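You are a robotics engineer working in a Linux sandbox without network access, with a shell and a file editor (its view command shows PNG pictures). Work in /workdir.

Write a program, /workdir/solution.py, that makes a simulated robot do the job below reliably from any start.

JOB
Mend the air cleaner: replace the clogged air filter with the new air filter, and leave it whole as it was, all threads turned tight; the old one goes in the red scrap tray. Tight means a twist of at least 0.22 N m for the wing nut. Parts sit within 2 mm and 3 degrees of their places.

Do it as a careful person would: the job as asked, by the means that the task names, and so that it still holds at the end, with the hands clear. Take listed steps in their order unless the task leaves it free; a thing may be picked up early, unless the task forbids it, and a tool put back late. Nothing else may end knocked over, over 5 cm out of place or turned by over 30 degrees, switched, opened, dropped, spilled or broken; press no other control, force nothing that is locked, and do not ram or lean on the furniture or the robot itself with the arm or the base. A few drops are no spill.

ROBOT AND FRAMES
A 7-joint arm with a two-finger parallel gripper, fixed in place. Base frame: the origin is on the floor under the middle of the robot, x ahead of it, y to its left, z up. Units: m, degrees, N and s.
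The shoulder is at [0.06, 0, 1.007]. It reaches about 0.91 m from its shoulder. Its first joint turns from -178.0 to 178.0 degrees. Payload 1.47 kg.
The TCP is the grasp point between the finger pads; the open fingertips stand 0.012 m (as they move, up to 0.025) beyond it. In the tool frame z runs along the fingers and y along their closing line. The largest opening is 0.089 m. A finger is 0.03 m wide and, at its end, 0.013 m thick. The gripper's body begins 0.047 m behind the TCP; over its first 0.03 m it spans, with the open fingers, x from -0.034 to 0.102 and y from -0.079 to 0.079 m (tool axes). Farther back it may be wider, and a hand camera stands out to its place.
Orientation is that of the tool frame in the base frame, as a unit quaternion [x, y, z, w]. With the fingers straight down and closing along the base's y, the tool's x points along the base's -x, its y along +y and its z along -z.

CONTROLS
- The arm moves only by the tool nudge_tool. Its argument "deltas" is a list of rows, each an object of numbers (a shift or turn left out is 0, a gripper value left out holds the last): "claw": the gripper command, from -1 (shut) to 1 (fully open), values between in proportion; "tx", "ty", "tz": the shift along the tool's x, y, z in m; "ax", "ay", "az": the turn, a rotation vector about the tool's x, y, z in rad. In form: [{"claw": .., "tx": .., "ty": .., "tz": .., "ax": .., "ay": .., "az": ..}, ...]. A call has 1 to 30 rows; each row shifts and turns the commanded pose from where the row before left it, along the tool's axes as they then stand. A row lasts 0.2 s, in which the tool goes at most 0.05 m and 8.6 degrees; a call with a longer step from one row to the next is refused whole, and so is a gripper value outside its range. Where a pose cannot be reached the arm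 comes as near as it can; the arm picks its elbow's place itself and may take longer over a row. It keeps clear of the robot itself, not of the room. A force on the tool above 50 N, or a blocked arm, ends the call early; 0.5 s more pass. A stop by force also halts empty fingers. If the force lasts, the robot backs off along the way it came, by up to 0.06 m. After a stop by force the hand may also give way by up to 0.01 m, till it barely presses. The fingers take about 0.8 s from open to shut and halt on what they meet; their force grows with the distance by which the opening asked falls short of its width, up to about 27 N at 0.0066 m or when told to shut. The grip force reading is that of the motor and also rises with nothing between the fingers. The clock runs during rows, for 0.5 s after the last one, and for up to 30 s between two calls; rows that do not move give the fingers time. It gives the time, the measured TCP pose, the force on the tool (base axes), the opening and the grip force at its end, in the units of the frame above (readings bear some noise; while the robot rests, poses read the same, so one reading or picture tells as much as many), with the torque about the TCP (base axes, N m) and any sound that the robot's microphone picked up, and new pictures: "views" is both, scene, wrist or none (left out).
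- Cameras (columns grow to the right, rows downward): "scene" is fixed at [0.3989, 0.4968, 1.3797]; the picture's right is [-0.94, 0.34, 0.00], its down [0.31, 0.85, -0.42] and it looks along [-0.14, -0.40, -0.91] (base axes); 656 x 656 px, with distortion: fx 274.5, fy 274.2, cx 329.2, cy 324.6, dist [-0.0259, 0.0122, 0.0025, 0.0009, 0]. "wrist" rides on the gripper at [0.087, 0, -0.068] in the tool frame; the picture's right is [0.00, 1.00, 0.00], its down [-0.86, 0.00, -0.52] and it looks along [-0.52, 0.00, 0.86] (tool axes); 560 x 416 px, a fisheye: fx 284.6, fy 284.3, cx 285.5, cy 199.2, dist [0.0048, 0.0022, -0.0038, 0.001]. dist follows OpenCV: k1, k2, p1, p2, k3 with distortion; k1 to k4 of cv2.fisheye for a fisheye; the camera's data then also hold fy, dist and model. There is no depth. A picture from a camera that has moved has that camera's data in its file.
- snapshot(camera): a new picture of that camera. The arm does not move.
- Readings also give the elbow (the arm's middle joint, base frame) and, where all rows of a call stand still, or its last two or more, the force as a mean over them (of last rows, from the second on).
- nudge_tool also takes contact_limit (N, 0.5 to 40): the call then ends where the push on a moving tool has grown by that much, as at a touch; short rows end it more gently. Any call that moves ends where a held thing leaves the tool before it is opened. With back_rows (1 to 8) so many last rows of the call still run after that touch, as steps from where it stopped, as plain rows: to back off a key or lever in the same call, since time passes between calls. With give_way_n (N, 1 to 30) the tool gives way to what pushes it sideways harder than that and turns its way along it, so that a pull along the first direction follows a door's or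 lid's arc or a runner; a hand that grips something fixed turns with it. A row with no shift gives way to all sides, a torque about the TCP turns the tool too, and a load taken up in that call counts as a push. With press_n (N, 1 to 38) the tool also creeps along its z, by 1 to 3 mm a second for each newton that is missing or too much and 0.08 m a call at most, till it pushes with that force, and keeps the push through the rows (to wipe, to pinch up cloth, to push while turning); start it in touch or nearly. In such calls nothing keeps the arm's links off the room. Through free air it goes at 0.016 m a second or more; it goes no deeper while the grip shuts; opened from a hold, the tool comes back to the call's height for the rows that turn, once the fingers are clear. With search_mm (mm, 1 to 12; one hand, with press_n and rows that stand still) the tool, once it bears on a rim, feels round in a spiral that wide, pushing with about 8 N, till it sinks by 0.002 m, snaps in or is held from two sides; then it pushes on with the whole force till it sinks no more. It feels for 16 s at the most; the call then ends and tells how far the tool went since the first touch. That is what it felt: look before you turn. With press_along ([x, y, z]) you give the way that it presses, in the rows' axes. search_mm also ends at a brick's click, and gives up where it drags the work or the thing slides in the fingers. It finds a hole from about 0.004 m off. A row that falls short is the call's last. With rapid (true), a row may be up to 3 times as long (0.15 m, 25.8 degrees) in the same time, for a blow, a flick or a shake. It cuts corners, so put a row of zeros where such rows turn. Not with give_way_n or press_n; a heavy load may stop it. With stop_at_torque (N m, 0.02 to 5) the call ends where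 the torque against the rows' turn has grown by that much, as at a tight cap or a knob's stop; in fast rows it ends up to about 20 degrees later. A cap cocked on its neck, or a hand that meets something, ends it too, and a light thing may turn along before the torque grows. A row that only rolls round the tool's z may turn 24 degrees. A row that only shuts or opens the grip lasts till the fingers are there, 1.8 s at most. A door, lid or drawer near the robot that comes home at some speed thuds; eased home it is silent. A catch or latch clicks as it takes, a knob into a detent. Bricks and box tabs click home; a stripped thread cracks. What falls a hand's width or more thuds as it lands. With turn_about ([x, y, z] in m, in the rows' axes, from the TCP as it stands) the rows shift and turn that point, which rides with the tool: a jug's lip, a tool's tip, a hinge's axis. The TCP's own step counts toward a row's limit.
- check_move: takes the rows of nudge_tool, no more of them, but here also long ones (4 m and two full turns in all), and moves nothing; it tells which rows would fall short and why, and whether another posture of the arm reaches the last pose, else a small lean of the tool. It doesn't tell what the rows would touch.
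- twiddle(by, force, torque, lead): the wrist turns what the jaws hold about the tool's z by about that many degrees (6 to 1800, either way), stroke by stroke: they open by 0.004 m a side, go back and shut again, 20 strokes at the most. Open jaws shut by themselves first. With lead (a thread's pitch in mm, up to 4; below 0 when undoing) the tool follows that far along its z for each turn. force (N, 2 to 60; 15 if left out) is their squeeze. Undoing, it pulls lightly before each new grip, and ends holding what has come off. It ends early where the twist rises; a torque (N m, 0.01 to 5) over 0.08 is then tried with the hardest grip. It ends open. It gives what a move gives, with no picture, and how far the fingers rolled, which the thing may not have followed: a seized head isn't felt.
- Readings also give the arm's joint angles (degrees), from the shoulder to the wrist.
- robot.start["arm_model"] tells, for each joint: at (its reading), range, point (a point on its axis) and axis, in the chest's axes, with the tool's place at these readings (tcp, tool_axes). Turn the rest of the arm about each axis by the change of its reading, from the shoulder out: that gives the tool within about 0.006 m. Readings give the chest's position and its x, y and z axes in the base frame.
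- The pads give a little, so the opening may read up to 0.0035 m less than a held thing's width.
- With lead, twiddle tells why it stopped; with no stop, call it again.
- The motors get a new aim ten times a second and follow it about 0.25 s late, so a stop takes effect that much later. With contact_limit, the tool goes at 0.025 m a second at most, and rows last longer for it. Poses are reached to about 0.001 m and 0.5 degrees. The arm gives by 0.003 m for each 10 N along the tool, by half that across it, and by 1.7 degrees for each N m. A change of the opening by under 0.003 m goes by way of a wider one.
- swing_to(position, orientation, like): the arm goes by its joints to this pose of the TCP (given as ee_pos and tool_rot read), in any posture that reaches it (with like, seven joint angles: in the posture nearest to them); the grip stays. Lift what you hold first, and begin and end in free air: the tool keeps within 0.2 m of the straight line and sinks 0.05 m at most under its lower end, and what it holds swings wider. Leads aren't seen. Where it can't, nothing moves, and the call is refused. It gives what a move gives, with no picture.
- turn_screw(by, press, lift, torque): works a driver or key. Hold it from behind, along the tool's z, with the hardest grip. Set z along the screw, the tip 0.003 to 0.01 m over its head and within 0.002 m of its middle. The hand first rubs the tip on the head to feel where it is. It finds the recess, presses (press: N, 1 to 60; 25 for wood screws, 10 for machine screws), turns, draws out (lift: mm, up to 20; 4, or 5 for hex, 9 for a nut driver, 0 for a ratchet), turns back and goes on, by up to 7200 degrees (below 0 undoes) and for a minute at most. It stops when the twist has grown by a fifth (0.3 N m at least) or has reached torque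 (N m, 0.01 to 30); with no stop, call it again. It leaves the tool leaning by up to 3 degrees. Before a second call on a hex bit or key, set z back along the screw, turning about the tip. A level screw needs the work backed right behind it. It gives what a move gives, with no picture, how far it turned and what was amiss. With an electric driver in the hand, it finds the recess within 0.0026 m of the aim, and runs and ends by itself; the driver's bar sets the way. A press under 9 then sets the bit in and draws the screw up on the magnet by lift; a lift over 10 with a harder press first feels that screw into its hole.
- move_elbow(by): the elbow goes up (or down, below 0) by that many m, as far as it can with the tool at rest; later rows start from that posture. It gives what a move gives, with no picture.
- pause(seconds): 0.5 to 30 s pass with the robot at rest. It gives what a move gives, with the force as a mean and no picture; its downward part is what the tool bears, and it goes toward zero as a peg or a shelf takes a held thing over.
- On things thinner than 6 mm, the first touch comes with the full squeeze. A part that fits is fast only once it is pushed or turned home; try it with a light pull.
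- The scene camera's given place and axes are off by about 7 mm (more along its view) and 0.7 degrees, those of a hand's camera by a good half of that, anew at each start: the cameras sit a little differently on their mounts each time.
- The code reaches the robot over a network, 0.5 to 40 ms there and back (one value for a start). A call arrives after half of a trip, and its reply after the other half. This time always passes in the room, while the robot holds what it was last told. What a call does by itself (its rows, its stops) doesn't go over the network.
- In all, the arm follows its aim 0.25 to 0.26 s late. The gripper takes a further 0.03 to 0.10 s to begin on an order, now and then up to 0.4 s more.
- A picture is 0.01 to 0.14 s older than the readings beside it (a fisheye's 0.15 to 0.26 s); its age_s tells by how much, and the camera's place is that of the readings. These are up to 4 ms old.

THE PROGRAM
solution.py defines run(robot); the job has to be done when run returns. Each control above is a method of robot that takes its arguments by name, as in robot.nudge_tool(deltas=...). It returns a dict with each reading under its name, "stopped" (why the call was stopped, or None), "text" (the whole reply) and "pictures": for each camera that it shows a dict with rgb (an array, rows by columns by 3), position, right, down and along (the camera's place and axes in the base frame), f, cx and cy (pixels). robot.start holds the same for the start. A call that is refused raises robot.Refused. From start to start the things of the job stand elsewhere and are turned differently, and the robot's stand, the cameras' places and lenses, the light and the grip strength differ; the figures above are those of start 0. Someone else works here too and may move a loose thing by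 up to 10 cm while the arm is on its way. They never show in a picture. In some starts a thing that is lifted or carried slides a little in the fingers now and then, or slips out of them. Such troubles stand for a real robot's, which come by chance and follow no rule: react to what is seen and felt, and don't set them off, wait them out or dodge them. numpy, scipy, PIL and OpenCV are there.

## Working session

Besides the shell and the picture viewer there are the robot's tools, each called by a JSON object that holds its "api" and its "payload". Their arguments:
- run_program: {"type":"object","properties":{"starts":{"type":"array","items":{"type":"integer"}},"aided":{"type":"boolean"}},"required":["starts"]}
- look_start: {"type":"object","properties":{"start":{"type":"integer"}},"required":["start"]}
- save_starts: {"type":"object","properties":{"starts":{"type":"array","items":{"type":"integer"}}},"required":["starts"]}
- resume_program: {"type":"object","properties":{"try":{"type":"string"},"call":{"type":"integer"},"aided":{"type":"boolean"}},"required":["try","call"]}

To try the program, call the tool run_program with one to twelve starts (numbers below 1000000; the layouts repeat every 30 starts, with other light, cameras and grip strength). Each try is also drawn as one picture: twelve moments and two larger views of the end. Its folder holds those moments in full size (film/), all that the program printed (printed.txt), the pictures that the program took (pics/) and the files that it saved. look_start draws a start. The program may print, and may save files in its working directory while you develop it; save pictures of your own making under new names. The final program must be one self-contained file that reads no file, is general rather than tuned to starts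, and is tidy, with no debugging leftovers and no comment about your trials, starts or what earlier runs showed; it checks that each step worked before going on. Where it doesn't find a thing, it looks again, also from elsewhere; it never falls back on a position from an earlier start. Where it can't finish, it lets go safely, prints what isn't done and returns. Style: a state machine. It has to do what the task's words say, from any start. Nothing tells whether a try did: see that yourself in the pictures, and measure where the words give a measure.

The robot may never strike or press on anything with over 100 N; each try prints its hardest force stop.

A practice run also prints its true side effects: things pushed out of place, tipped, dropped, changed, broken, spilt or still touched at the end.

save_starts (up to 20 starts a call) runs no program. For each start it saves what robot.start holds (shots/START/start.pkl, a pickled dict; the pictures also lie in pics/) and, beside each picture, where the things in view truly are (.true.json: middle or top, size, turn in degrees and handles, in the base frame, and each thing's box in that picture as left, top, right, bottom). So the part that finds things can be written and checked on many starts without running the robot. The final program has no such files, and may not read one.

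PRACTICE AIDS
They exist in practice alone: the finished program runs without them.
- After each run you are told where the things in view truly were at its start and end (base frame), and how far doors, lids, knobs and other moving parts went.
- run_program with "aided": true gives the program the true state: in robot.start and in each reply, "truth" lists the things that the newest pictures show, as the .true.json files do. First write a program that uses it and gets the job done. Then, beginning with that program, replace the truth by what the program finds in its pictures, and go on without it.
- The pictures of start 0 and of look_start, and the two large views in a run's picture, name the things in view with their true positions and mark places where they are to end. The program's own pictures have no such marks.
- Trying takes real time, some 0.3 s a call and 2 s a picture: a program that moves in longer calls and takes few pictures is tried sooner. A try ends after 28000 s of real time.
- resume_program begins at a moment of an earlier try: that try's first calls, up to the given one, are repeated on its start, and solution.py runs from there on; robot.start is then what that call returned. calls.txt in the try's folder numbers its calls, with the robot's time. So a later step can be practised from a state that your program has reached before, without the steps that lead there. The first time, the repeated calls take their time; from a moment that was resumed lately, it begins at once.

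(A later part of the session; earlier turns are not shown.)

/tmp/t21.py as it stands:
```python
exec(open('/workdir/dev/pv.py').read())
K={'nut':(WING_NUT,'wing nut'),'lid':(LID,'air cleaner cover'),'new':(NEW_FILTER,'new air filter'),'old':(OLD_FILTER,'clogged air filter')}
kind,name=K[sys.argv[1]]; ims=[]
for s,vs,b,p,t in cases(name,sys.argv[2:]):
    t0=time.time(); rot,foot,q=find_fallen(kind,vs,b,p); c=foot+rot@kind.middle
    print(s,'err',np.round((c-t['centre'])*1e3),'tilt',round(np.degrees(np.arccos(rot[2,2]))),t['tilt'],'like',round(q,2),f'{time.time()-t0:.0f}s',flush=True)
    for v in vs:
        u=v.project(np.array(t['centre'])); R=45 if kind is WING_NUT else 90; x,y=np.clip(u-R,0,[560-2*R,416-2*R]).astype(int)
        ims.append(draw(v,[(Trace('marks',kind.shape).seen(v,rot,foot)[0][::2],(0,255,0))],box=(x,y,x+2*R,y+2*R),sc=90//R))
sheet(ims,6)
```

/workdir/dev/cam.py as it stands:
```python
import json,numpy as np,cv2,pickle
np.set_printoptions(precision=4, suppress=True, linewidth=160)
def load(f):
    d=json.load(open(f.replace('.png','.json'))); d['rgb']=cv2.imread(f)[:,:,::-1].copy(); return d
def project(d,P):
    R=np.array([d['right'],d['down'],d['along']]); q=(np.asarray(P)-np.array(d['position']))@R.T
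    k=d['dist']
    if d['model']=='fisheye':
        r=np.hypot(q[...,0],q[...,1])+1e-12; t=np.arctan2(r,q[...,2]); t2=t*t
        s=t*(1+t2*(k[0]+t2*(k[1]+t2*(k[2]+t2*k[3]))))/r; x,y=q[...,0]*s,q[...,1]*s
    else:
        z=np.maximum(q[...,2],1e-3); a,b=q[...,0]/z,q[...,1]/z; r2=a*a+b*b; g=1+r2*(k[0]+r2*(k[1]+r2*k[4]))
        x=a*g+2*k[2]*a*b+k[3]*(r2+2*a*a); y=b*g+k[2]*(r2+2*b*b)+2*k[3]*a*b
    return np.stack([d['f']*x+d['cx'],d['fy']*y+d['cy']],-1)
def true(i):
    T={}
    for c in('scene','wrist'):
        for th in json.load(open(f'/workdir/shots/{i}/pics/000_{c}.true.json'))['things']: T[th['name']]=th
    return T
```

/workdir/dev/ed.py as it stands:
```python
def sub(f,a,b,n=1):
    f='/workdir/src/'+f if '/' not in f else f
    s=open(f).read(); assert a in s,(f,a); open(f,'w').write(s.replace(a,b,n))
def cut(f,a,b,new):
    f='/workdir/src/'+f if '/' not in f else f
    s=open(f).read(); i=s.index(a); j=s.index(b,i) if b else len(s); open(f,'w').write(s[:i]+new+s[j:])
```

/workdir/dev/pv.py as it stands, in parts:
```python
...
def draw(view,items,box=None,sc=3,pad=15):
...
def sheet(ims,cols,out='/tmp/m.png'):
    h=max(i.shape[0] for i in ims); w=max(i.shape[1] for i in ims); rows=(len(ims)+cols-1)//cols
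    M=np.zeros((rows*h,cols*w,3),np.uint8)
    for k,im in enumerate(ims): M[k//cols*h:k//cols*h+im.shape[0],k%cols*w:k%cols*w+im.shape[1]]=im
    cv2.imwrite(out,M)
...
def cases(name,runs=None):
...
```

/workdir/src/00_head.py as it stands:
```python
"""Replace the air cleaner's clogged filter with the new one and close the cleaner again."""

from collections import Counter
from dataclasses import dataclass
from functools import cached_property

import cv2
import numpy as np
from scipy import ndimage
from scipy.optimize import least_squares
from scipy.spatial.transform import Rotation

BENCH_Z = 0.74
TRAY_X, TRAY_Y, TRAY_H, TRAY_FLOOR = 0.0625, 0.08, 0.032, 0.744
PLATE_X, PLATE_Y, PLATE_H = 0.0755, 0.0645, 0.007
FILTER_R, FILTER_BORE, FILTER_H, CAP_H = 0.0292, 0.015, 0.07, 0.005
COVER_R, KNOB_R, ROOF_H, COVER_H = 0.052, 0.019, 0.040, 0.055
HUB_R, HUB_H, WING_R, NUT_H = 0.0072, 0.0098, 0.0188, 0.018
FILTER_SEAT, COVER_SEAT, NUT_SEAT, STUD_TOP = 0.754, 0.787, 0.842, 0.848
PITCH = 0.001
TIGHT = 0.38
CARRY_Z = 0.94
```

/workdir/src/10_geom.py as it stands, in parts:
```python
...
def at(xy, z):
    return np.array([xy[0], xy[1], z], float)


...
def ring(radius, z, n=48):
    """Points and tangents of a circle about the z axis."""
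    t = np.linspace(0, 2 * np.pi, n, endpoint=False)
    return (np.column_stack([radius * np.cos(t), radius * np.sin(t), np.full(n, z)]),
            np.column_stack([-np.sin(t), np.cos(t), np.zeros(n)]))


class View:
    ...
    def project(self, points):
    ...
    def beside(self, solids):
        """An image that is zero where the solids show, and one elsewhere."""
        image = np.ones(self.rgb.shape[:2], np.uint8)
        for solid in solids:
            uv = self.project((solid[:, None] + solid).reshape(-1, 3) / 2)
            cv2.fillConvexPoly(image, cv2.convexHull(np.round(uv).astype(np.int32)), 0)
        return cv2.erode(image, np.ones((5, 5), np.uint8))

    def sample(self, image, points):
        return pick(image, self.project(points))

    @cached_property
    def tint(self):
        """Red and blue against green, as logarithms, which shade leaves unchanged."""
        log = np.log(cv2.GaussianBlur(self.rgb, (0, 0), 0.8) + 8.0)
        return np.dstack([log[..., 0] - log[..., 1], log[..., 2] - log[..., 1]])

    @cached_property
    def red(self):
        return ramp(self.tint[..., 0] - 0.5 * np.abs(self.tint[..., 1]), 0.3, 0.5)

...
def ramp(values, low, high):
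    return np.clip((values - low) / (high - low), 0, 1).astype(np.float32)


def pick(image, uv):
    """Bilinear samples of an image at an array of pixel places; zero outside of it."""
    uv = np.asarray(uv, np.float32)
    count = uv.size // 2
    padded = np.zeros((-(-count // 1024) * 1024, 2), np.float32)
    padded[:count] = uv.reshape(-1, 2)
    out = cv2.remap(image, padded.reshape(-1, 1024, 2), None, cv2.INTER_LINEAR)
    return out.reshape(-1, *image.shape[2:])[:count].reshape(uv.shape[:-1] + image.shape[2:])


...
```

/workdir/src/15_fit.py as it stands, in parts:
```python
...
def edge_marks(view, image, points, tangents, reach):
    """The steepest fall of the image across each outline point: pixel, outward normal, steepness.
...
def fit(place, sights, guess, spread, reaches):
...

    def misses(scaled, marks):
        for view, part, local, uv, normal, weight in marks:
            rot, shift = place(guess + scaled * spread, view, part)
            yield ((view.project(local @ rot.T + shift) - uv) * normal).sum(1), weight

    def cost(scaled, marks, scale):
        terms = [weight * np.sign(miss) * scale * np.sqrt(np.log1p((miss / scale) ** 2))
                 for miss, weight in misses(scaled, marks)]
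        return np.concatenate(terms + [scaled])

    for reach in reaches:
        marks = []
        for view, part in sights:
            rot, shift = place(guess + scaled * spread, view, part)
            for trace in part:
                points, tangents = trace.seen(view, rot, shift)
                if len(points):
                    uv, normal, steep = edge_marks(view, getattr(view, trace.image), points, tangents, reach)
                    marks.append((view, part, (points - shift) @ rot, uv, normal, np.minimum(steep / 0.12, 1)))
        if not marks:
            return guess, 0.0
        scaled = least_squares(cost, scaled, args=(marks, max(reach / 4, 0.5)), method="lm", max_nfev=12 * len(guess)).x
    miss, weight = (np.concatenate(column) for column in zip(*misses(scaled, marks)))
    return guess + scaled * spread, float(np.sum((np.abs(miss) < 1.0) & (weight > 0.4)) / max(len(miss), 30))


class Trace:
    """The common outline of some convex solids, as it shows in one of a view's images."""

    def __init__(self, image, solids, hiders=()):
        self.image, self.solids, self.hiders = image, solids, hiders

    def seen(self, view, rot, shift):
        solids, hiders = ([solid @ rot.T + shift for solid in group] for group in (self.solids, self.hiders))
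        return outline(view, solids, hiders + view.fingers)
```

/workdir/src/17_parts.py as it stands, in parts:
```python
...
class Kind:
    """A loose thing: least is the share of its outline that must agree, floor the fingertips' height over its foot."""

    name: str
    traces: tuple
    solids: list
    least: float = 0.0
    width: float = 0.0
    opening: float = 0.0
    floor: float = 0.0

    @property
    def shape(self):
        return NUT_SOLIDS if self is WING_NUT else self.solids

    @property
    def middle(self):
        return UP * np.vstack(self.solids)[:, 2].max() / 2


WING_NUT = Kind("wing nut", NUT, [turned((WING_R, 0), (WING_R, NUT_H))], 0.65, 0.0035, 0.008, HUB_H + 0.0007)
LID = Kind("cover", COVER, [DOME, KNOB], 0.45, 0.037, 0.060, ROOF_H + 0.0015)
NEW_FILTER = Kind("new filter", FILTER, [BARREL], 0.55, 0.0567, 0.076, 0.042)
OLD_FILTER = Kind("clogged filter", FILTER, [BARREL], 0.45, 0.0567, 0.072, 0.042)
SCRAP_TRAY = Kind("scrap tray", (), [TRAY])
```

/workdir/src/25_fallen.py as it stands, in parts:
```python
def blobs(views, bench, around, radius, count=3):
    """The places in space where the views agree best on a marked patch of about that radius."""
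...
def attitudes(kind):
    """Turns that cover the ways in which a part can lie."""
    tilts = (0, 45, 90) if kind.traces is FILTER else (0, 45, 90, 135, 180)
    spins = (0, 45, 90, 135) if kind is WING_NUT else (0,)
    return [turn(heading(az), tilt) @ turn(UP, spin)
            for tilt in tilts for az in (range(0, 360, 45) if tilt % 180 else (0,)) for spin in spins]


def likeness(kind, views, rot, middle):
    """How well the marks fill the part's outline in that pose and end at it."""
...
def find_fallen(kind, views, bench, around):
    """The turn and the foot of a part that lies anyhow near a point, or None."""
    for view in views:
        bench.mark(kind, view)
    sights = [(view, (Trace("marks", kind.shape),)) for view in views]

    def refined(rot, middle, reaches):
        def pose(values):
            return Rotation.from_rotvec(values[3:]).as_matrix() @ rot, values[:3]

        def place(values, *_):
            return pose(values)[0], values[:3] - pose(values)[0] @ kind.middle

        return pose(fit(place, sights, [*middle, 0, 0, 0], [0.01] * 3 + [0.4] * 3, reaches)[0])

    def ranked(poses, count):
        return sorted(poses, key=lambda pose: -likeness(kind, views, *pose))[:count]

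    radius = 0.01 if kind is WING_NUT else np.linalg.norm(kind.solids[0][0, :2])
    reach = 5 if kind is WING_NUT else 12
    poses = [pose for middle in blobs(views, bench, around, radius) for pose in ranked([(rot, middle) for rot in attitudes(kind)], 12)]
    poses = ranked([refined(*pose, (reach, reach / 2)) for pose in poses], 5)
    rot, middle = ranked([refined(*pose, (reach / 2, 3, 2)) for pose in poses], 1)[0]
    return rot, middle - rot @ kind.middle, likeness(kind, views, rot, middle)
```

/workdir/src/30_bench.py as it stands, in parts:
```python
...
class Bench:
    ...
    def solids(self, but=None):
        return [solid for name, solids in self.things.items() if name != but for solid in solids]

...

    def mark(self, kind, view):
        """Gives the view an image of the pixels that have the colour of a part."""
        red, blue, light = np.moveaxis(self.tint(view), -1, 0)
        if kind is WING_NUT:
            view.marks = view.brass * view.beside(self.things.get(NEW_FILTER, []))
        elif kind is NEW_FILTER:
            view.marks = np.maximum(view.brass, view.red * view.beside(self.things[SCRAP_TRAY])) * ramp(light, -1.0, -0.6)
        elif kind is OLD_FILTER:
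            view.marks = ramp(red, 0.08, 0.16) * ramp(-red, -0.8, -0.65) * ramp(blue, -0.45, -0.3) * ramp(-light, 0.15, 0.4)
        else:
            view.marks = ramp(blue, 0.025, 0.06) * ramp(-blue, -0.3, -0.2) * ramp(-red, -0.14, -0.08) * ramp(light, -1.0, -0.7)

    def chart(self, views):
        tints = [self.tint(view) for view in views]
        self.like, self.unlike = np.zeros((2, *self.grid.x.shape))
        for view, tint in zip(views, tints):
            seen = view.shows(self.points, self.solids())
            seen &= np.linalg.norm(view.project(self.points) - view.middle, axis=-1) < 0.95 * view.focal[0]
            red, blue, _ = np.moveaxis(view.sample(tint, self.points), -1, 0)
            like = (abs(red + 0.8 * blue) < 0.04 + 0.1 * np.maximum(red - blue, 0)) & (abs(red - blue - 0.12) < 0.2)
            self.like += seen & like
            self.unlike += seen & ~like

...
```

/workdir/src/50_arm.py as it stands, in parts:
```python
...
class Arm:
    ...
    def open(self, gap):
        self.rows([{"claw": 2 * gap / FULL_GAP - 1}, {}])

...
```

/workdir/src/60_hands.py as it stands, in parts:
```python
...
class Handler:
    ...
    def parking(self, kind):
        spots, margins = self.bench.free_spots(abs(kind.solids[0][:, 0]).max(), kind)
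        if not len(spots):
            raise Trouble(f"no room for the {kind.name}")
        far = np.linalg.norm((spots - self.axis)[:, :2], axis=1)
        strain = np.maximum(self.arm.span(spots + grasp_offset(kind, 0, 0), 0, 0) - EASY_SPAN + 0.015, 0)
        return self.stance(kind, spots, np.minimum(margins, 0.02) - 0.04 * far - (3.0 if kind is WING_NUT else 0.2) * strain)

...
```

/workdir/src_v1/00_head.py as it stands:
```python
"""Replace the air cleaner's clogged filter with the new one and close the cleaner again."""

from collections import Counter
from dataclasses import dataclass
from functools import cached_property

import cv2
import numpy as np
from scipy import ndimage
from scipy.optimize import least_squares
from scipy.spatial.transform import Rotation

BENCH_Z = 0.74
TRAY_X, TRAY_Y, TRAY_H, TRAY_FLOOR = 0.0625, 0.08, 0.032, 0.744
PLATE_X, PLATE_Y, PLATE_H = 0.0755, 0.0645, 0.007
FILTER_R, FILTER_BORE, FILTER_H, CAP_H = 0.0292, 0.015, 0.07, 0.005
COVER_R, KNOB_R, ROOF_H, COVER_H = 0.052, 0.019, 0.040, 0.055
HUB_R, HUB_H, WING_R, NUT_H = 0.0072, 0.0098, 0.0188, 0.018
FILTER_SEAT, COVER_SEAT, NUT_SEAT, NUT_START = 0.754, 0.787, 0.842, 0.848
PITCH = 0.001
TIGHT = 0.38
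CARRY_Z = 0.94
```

```bash
cd /workdir && cat > /tmp/e.py <<'E'
exec(open('/workdir/dev/ed.py').read())
cut('15_fit.py','    def misses(scaled, marks):','class Trace:','''    def misses(scaled, marks):
        poses = [place(guess + scaled * spread, view, part) for view, part, *_ in marks]
        return np.concatenate([((view.project(local @ rot.T + shift) - uv) * normal).sum(1)
                               for (rot, shift), (view, _, local, uv, normal, _) in zip(poses, marks)])

    for reach in reaches:
        marks = []
        for view, part in sights:
            rot, shift = place(guess + scaled * spread, view, part)
            for trace in part:
                points, tangents = trace.seen(view, rot, shift)
                if len(points):
                    marks.append((view, part, (points - shift) @ rot, *edge_marks(view, getattr(view, trace.image), points, tangents, reach)))
        if not marks:
            return guess, 0.0
        miss, weight = misses(scaled, marks), np.minimum(np.concatenate([mark[-1] for mark in marks]) / 0.12, 1)
        slopes = np.column_stack([(misses(scaled + nudge, marks) - miss) / 1e-3 for nudge in 1e-3 * np.eye(len(guess))])
        step = np.zeros(len(guess))
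        for _ in range(20):
            trusted = slopes.T * weight ** 2 / (1 + ((miss + slopes @ step) / max(reach / 4, 0.5)) ** 2)
            step = -np.linalg.solve(trusted @ slopes + np.eye(len(guess)), trusted @ miss + scaled)
        scaled += step
    agrees = (np.abs(misses(scaled, marks)) < 1.0) & (weight > 0.4)
    return guess + scaled * spread, float(agrees.sum() / max(len(agrees), 30))


''')
sub('00_head.py','from scipy.optimize import least_squares\n','')
sub('17_parts.py','    @property\n    def middle','    @cached_property\n    def middle')
sub('25_fallen.py','''            return pose(values)[0], values[:3] - pose(values)[0] @ kind.middle''','''            turned_to, middle = pose(values)
            return turned_to, middle - turned_to @ kind.middle''')
sub('25_fallen.py','refined(*pose, (reach, reach / 2))','refined(*pose, (reach, reach, reach / 2))')
E
python3 /tmp/e.py; for k in lid old new nut; do python3 /tmp/t21.py $k; cp /tmp/m.png /tmp/m_$k.png; done
```

```text
40 err [ 1. -2. -3.] tilt 178 180 like 0.78 3s
41 err [ 13.  -6. -22.] tilt 147 74 like 0.41 3s
44 err [ 0. -1. -5.] tilt 179 180 like 0.85 3s
46 err [ 2.  2. -2.] tilt 69 66 like 0.63 3s
48 err [-313. -359.   97.] tilt 168 180 like 0.26 3s
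40 err [-0.  0. -3.] tilt 92 90 like 0.71 2s
41 err [0. 1. 2.] tilt 36 145 like 0.74 2s
44 err [ 1. -1.  2.] tilt 31 29 like 0.7 2s
45 err [-2.  1. -3.] tilt 11 167 like 0.54 2s
46 err [-2.  1. -2.] tilt 86 90 like 0.65 2s
48 err [ 1. -1.  0.] tilt 83 98 like 0.61 2s
40 err [-1. -1.  0.] tilt 3 0 like 0.72 2s
41 err [ 1. -1.  1.] tilt 89 90 like 0.7 2s
45 err [-1.  0. -1.] tilt 2 2 like 0.81 2s
46 err [-1. -1. -1.] tilt 1 180 like 0.88 2s
48 err [-0.  1. -4.] tilt 14 17 like 0.8 2s
51 err [-5. -0. -1.] tilt 5 180 like 0.74 2s
40 err [ 0. -0. -3.] tilt 82 90 like 0.46 5s
41 err [-0.  1.  2.] tilt 92 90 like 0.81 5s
42 err [ 0.  0. -1.] tilt 32 26 like 0.63 5s
44 err [ 0.  0. -1.] tilt 2 0 like 0.8 5s
45 err [-1.  0.  2.] tilt 3 0 like 0.66 6s
46 err [-1.  0.  3.] tilt 125 123 like 0.58 6s
48 err [-133.   83.    9.] tilt 83 90 like 0.2 5s
51 err [1. 3. 0.] tilt 16 0 like 0.72 5s
```

```bash
cd /workdir && cat > /tmp/t22.py <<'E'
exec(open('/workdir/dev/pv.py').read())
ims=[]
for s,vs,b,p,t in cases('air cleaner cover',['016_start41','016_start46']):
    rot,foot,q=find_fallen(LID,vs,b,p); print(np.round(blobs(vs,b,p,.052),3),t['centre'])
    for v in vs:
        u=v.project(np.array(t['centre'])); R=90; x,y=np.clip(u-R,0,[560-2*R,416-2*R]).astype(int)
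        ims.append(draw(v,[(Trace('marks',LID.shape).seen(v,rot,foot)[0][::2],(0,255,0))],box=(x,y,x+2*R,y+2*R),sc=1))
        ims.append(cv2.cvtColor((v.marks[y:y+2*R,x:x+2*R]*255).astype(np.uint8),8))
    rel=b.tint(vs[1]); print('housing',vs[1].sample(rel,ring(.04,.75,12)[0]+b.grid.middle)[:,2].round(2))
sheet(ims,6)
E
python3 /tmp/t22.py
```

```text
[[0.221 0.625 0.825]
 [0.211 0.61  0.755]
 [0.091 0.43  0.795]] [0.213, 0.617, 0.818]
housing [-0.98 -0.94 -1.24 -0.07  0.02  0.14  0.18  0.14  0.13  0.04 -1.1  -1.17]
[[0.669 0.205 0.81 ]
 [0.639 0.215 0.745]
 [0.689 0.205 0.88 ]] [0.681, 0.201, 0.818]
housing [-1.04 -1.42 -0.04 -0.01 -0.    0.01 -0.02 -0.06 -0.23 -0.83 -0.29 -1.56]
```

View /tmp/m.png

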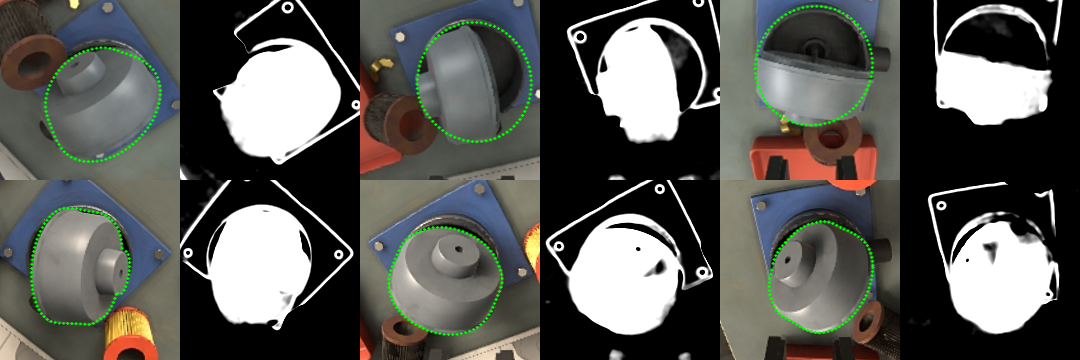

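```bash
cd /workdir && cat > /tmp/e.py <<'E'
exec(open('/workdir/dev/ed.py').read())
cut('30_bench.py','    def mark(self, kind, view):','    def chart(','''    def mark(self, kind, view):
        """Gives the view an image of the patches that have the colour of a part."""
        red, blue, light = np.moveaxis(self.tint(view), -1, 0)
        if kind is WING_NUT:
            view.marks = view.brass * view.beside(self.things.get(NEW_FILTER, []))
        elif kind is NEW_FILTER:
            view.marks = np.maximum(view.brass, view.red * view.beside(self.things[SCRAP_TRAY])) * ramp(light, -1.0, -0.6)
        elif kind is OLD_FILTER:
            brown = ramp(red, 0.08, 0.16) * ramp(-red, -0.8, -0.65) * ramp(blue, -0.45, -0.3) * ramp(-light, 0.15, 0.4)
            view.marks = without_lines(brown, 5)
        else:
            grey = ramp(blue, 0.025, 0.06) * ramp(-blue, -0.3, -0.2) * ramp(-red, -0.14, -0.08) * ramp(light, -1.0, -0.7)
            view.marks = without_lines(grey, 13)

''')
sub('10_geom.py','def pick(image, uv):','''def without_lines(image, width):
    return cv2.morphologyEx(image, cv2.MORPH_OPEN, cv2.getStructuringElement(cv2.MORPH_ELLIPSE, (width, width)))


def pick(image, uv):''')
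E
python3 /tmp/e.py; for k in lid old; do python3 /tmp/t21.py $k; cp /tmp/m.png /tmp/m_$k.png; done
```

```text
40 err [0. 1. 2.] tilt 175 180 like 0.68 4s
41 err [-2.  1. -3.] tilt 73 74 like 0.63 5s
44 err [-5.  1. 29.] tilt 22 180 like 0.57 4s
46 err [ 2.  2. -2.] tilt 69 66 like 0.69 4s
48 err [ 0.  3. -3.] tilt 175 180 like 0.47 3s
40 err [-0.  0. -3.] tilt 92 90 like 0.71 2s
41 err [0. 1. 2.] tilt 36 145 like 0.74 3s
44 err [ 1. -1.  2.] tilt 31 29 like 0.7 2s
45 err [-2.  1. -3.] tilt 12 167 like 0.5 2s
46 err [-1.  1. -2.] tilt 88 90 like 0.65 3s
48 err [ 1. -1.  0.] tilt 97 98 like 0.61 3s
```

```bash
cd /workdir && cat > /tmp/e.py <<'E'
exec(open('/workdir/dev/ed.py').read())
cut('25_fallen.py','    def ranked(poses, count):',None,'''    def merit(rot, middle):
        corners = body @ rot.T + middle
        return likeness(kind, views, rot, middle) - 8 * abs(min(room(corners).min(), corners[:, 2].min() - BENCH_Z))

    def ranked(poses, count):
        return sorted(poses, key=lambda pose: -merit(*pose))[:count]

    room, body = bench.room(kind), np.vstack(kind.shape) - kind.middle
    radius, reach = (0.01, 5) if kind is WING_NUT else (kind.radius, 12)
    poses = []
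    for middle in blobs(views, bench, around, radius):
        poses += ranked([(rot, middle) for rot in attitudes(kind)], 10)
        poses += ranked([(rot, at(middle, BENCH_Z - (body @ rot[2]).min())) for rot in attitudes(kind)], 4)
    poses = ranked([refined(*pose, (reach, reach, reach / 2)) for pose in poses], 5)
    rot, middle = ranked([refined(*pose, (reach / 2, 3, 2)) for pose in poses], 1)[0]
    return rot, middle - rot @ kind.middle, merit(rot, middle)
''')
sub('17_parts.py','    @cached_property\n    def middle','''    @cached_property
    def radius(self):
        return self.solids[0][:, 0].max()

    @cached_property
    def middle''')
sub('60_hands.py','abs(kind.solids[0][:, 0]).max()','kind.radius')
sub('30_bench.py','without_lines(grey, 13)','without_lines(grey, 9)')
E
python3 /tmp/e.py; for k in lid old new nut; do python3 /tmp/t21.py $k; cp /tmp/m.png /tmp/m_$k.png; done
```

```text
40 err [ 1. -1. -1.] tilt 178 180 like 0.74 6s
41 err [-2.  1. -3.] tilt 73 74 like 0.6 5s
44 err [ 1. -0. -5.] tilt 179 180 like 0.77 4s
46 err [ 2.  2. -2.] tilt 69 66 like 0.67 4s
48 err [-342. -447.   30.] tilt 38 180 like 0.04 4s
40 err [-0.  0. -3.] tilt 92 90 like 0.69 2s
41 err [0. 1. 2.] tilt 36 145 like 0.72 3s
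44 err [ 1. -1.  2.] tilt 31 29 like 0.68 2s
45 err [-2.  1. -3.] tilt 12 167 like 0.48 3s
46 err [-1.  1. -2.] tilt 92 90 like 0.62 3s
48 err [ 1. -1.  0.] tilt 97 98 like 0.59 3s
40 err [-1. -1.  0.] tilt 3 0 like 0.7 3s
41 err [ 1. -1.  1.] tilt 90 90 like 0.7 2s
45 err [-1.  0. -1.] tilt 2 2 like 0.79 3s
46 err [-1. -1. -1.] tilt 1 180 like 0.87 2s
48 err [-0.  1. -4.] tilt 14 17 like 0.78 2s
51 err [-5. -0. -1.] tilt 5 180 like 0.72 2s
40 err [ 0. -0. -3.] tilt 82 90 like 0.44 8s
41 err [-0.  1.  1.] tilt 93 90 like 0.8 9s
42 err [ 0.  0. -1.] tilt 32 26 like 0.61 9s
44 err [ 0.  0. -1.] tilt 2 0 like 0.78 10s
45 err [-1.  0.  2.] tilt 3 0 like 0.65 9s
46 err [-1.  0.  3.] tilt 125 123 like 0.57 9s
48 err [-133.   83.    9.] tilt 83 90 like 0.18 9s
51 err [1. 3. 0.] tilt 16 0 like 0.71 12s
```

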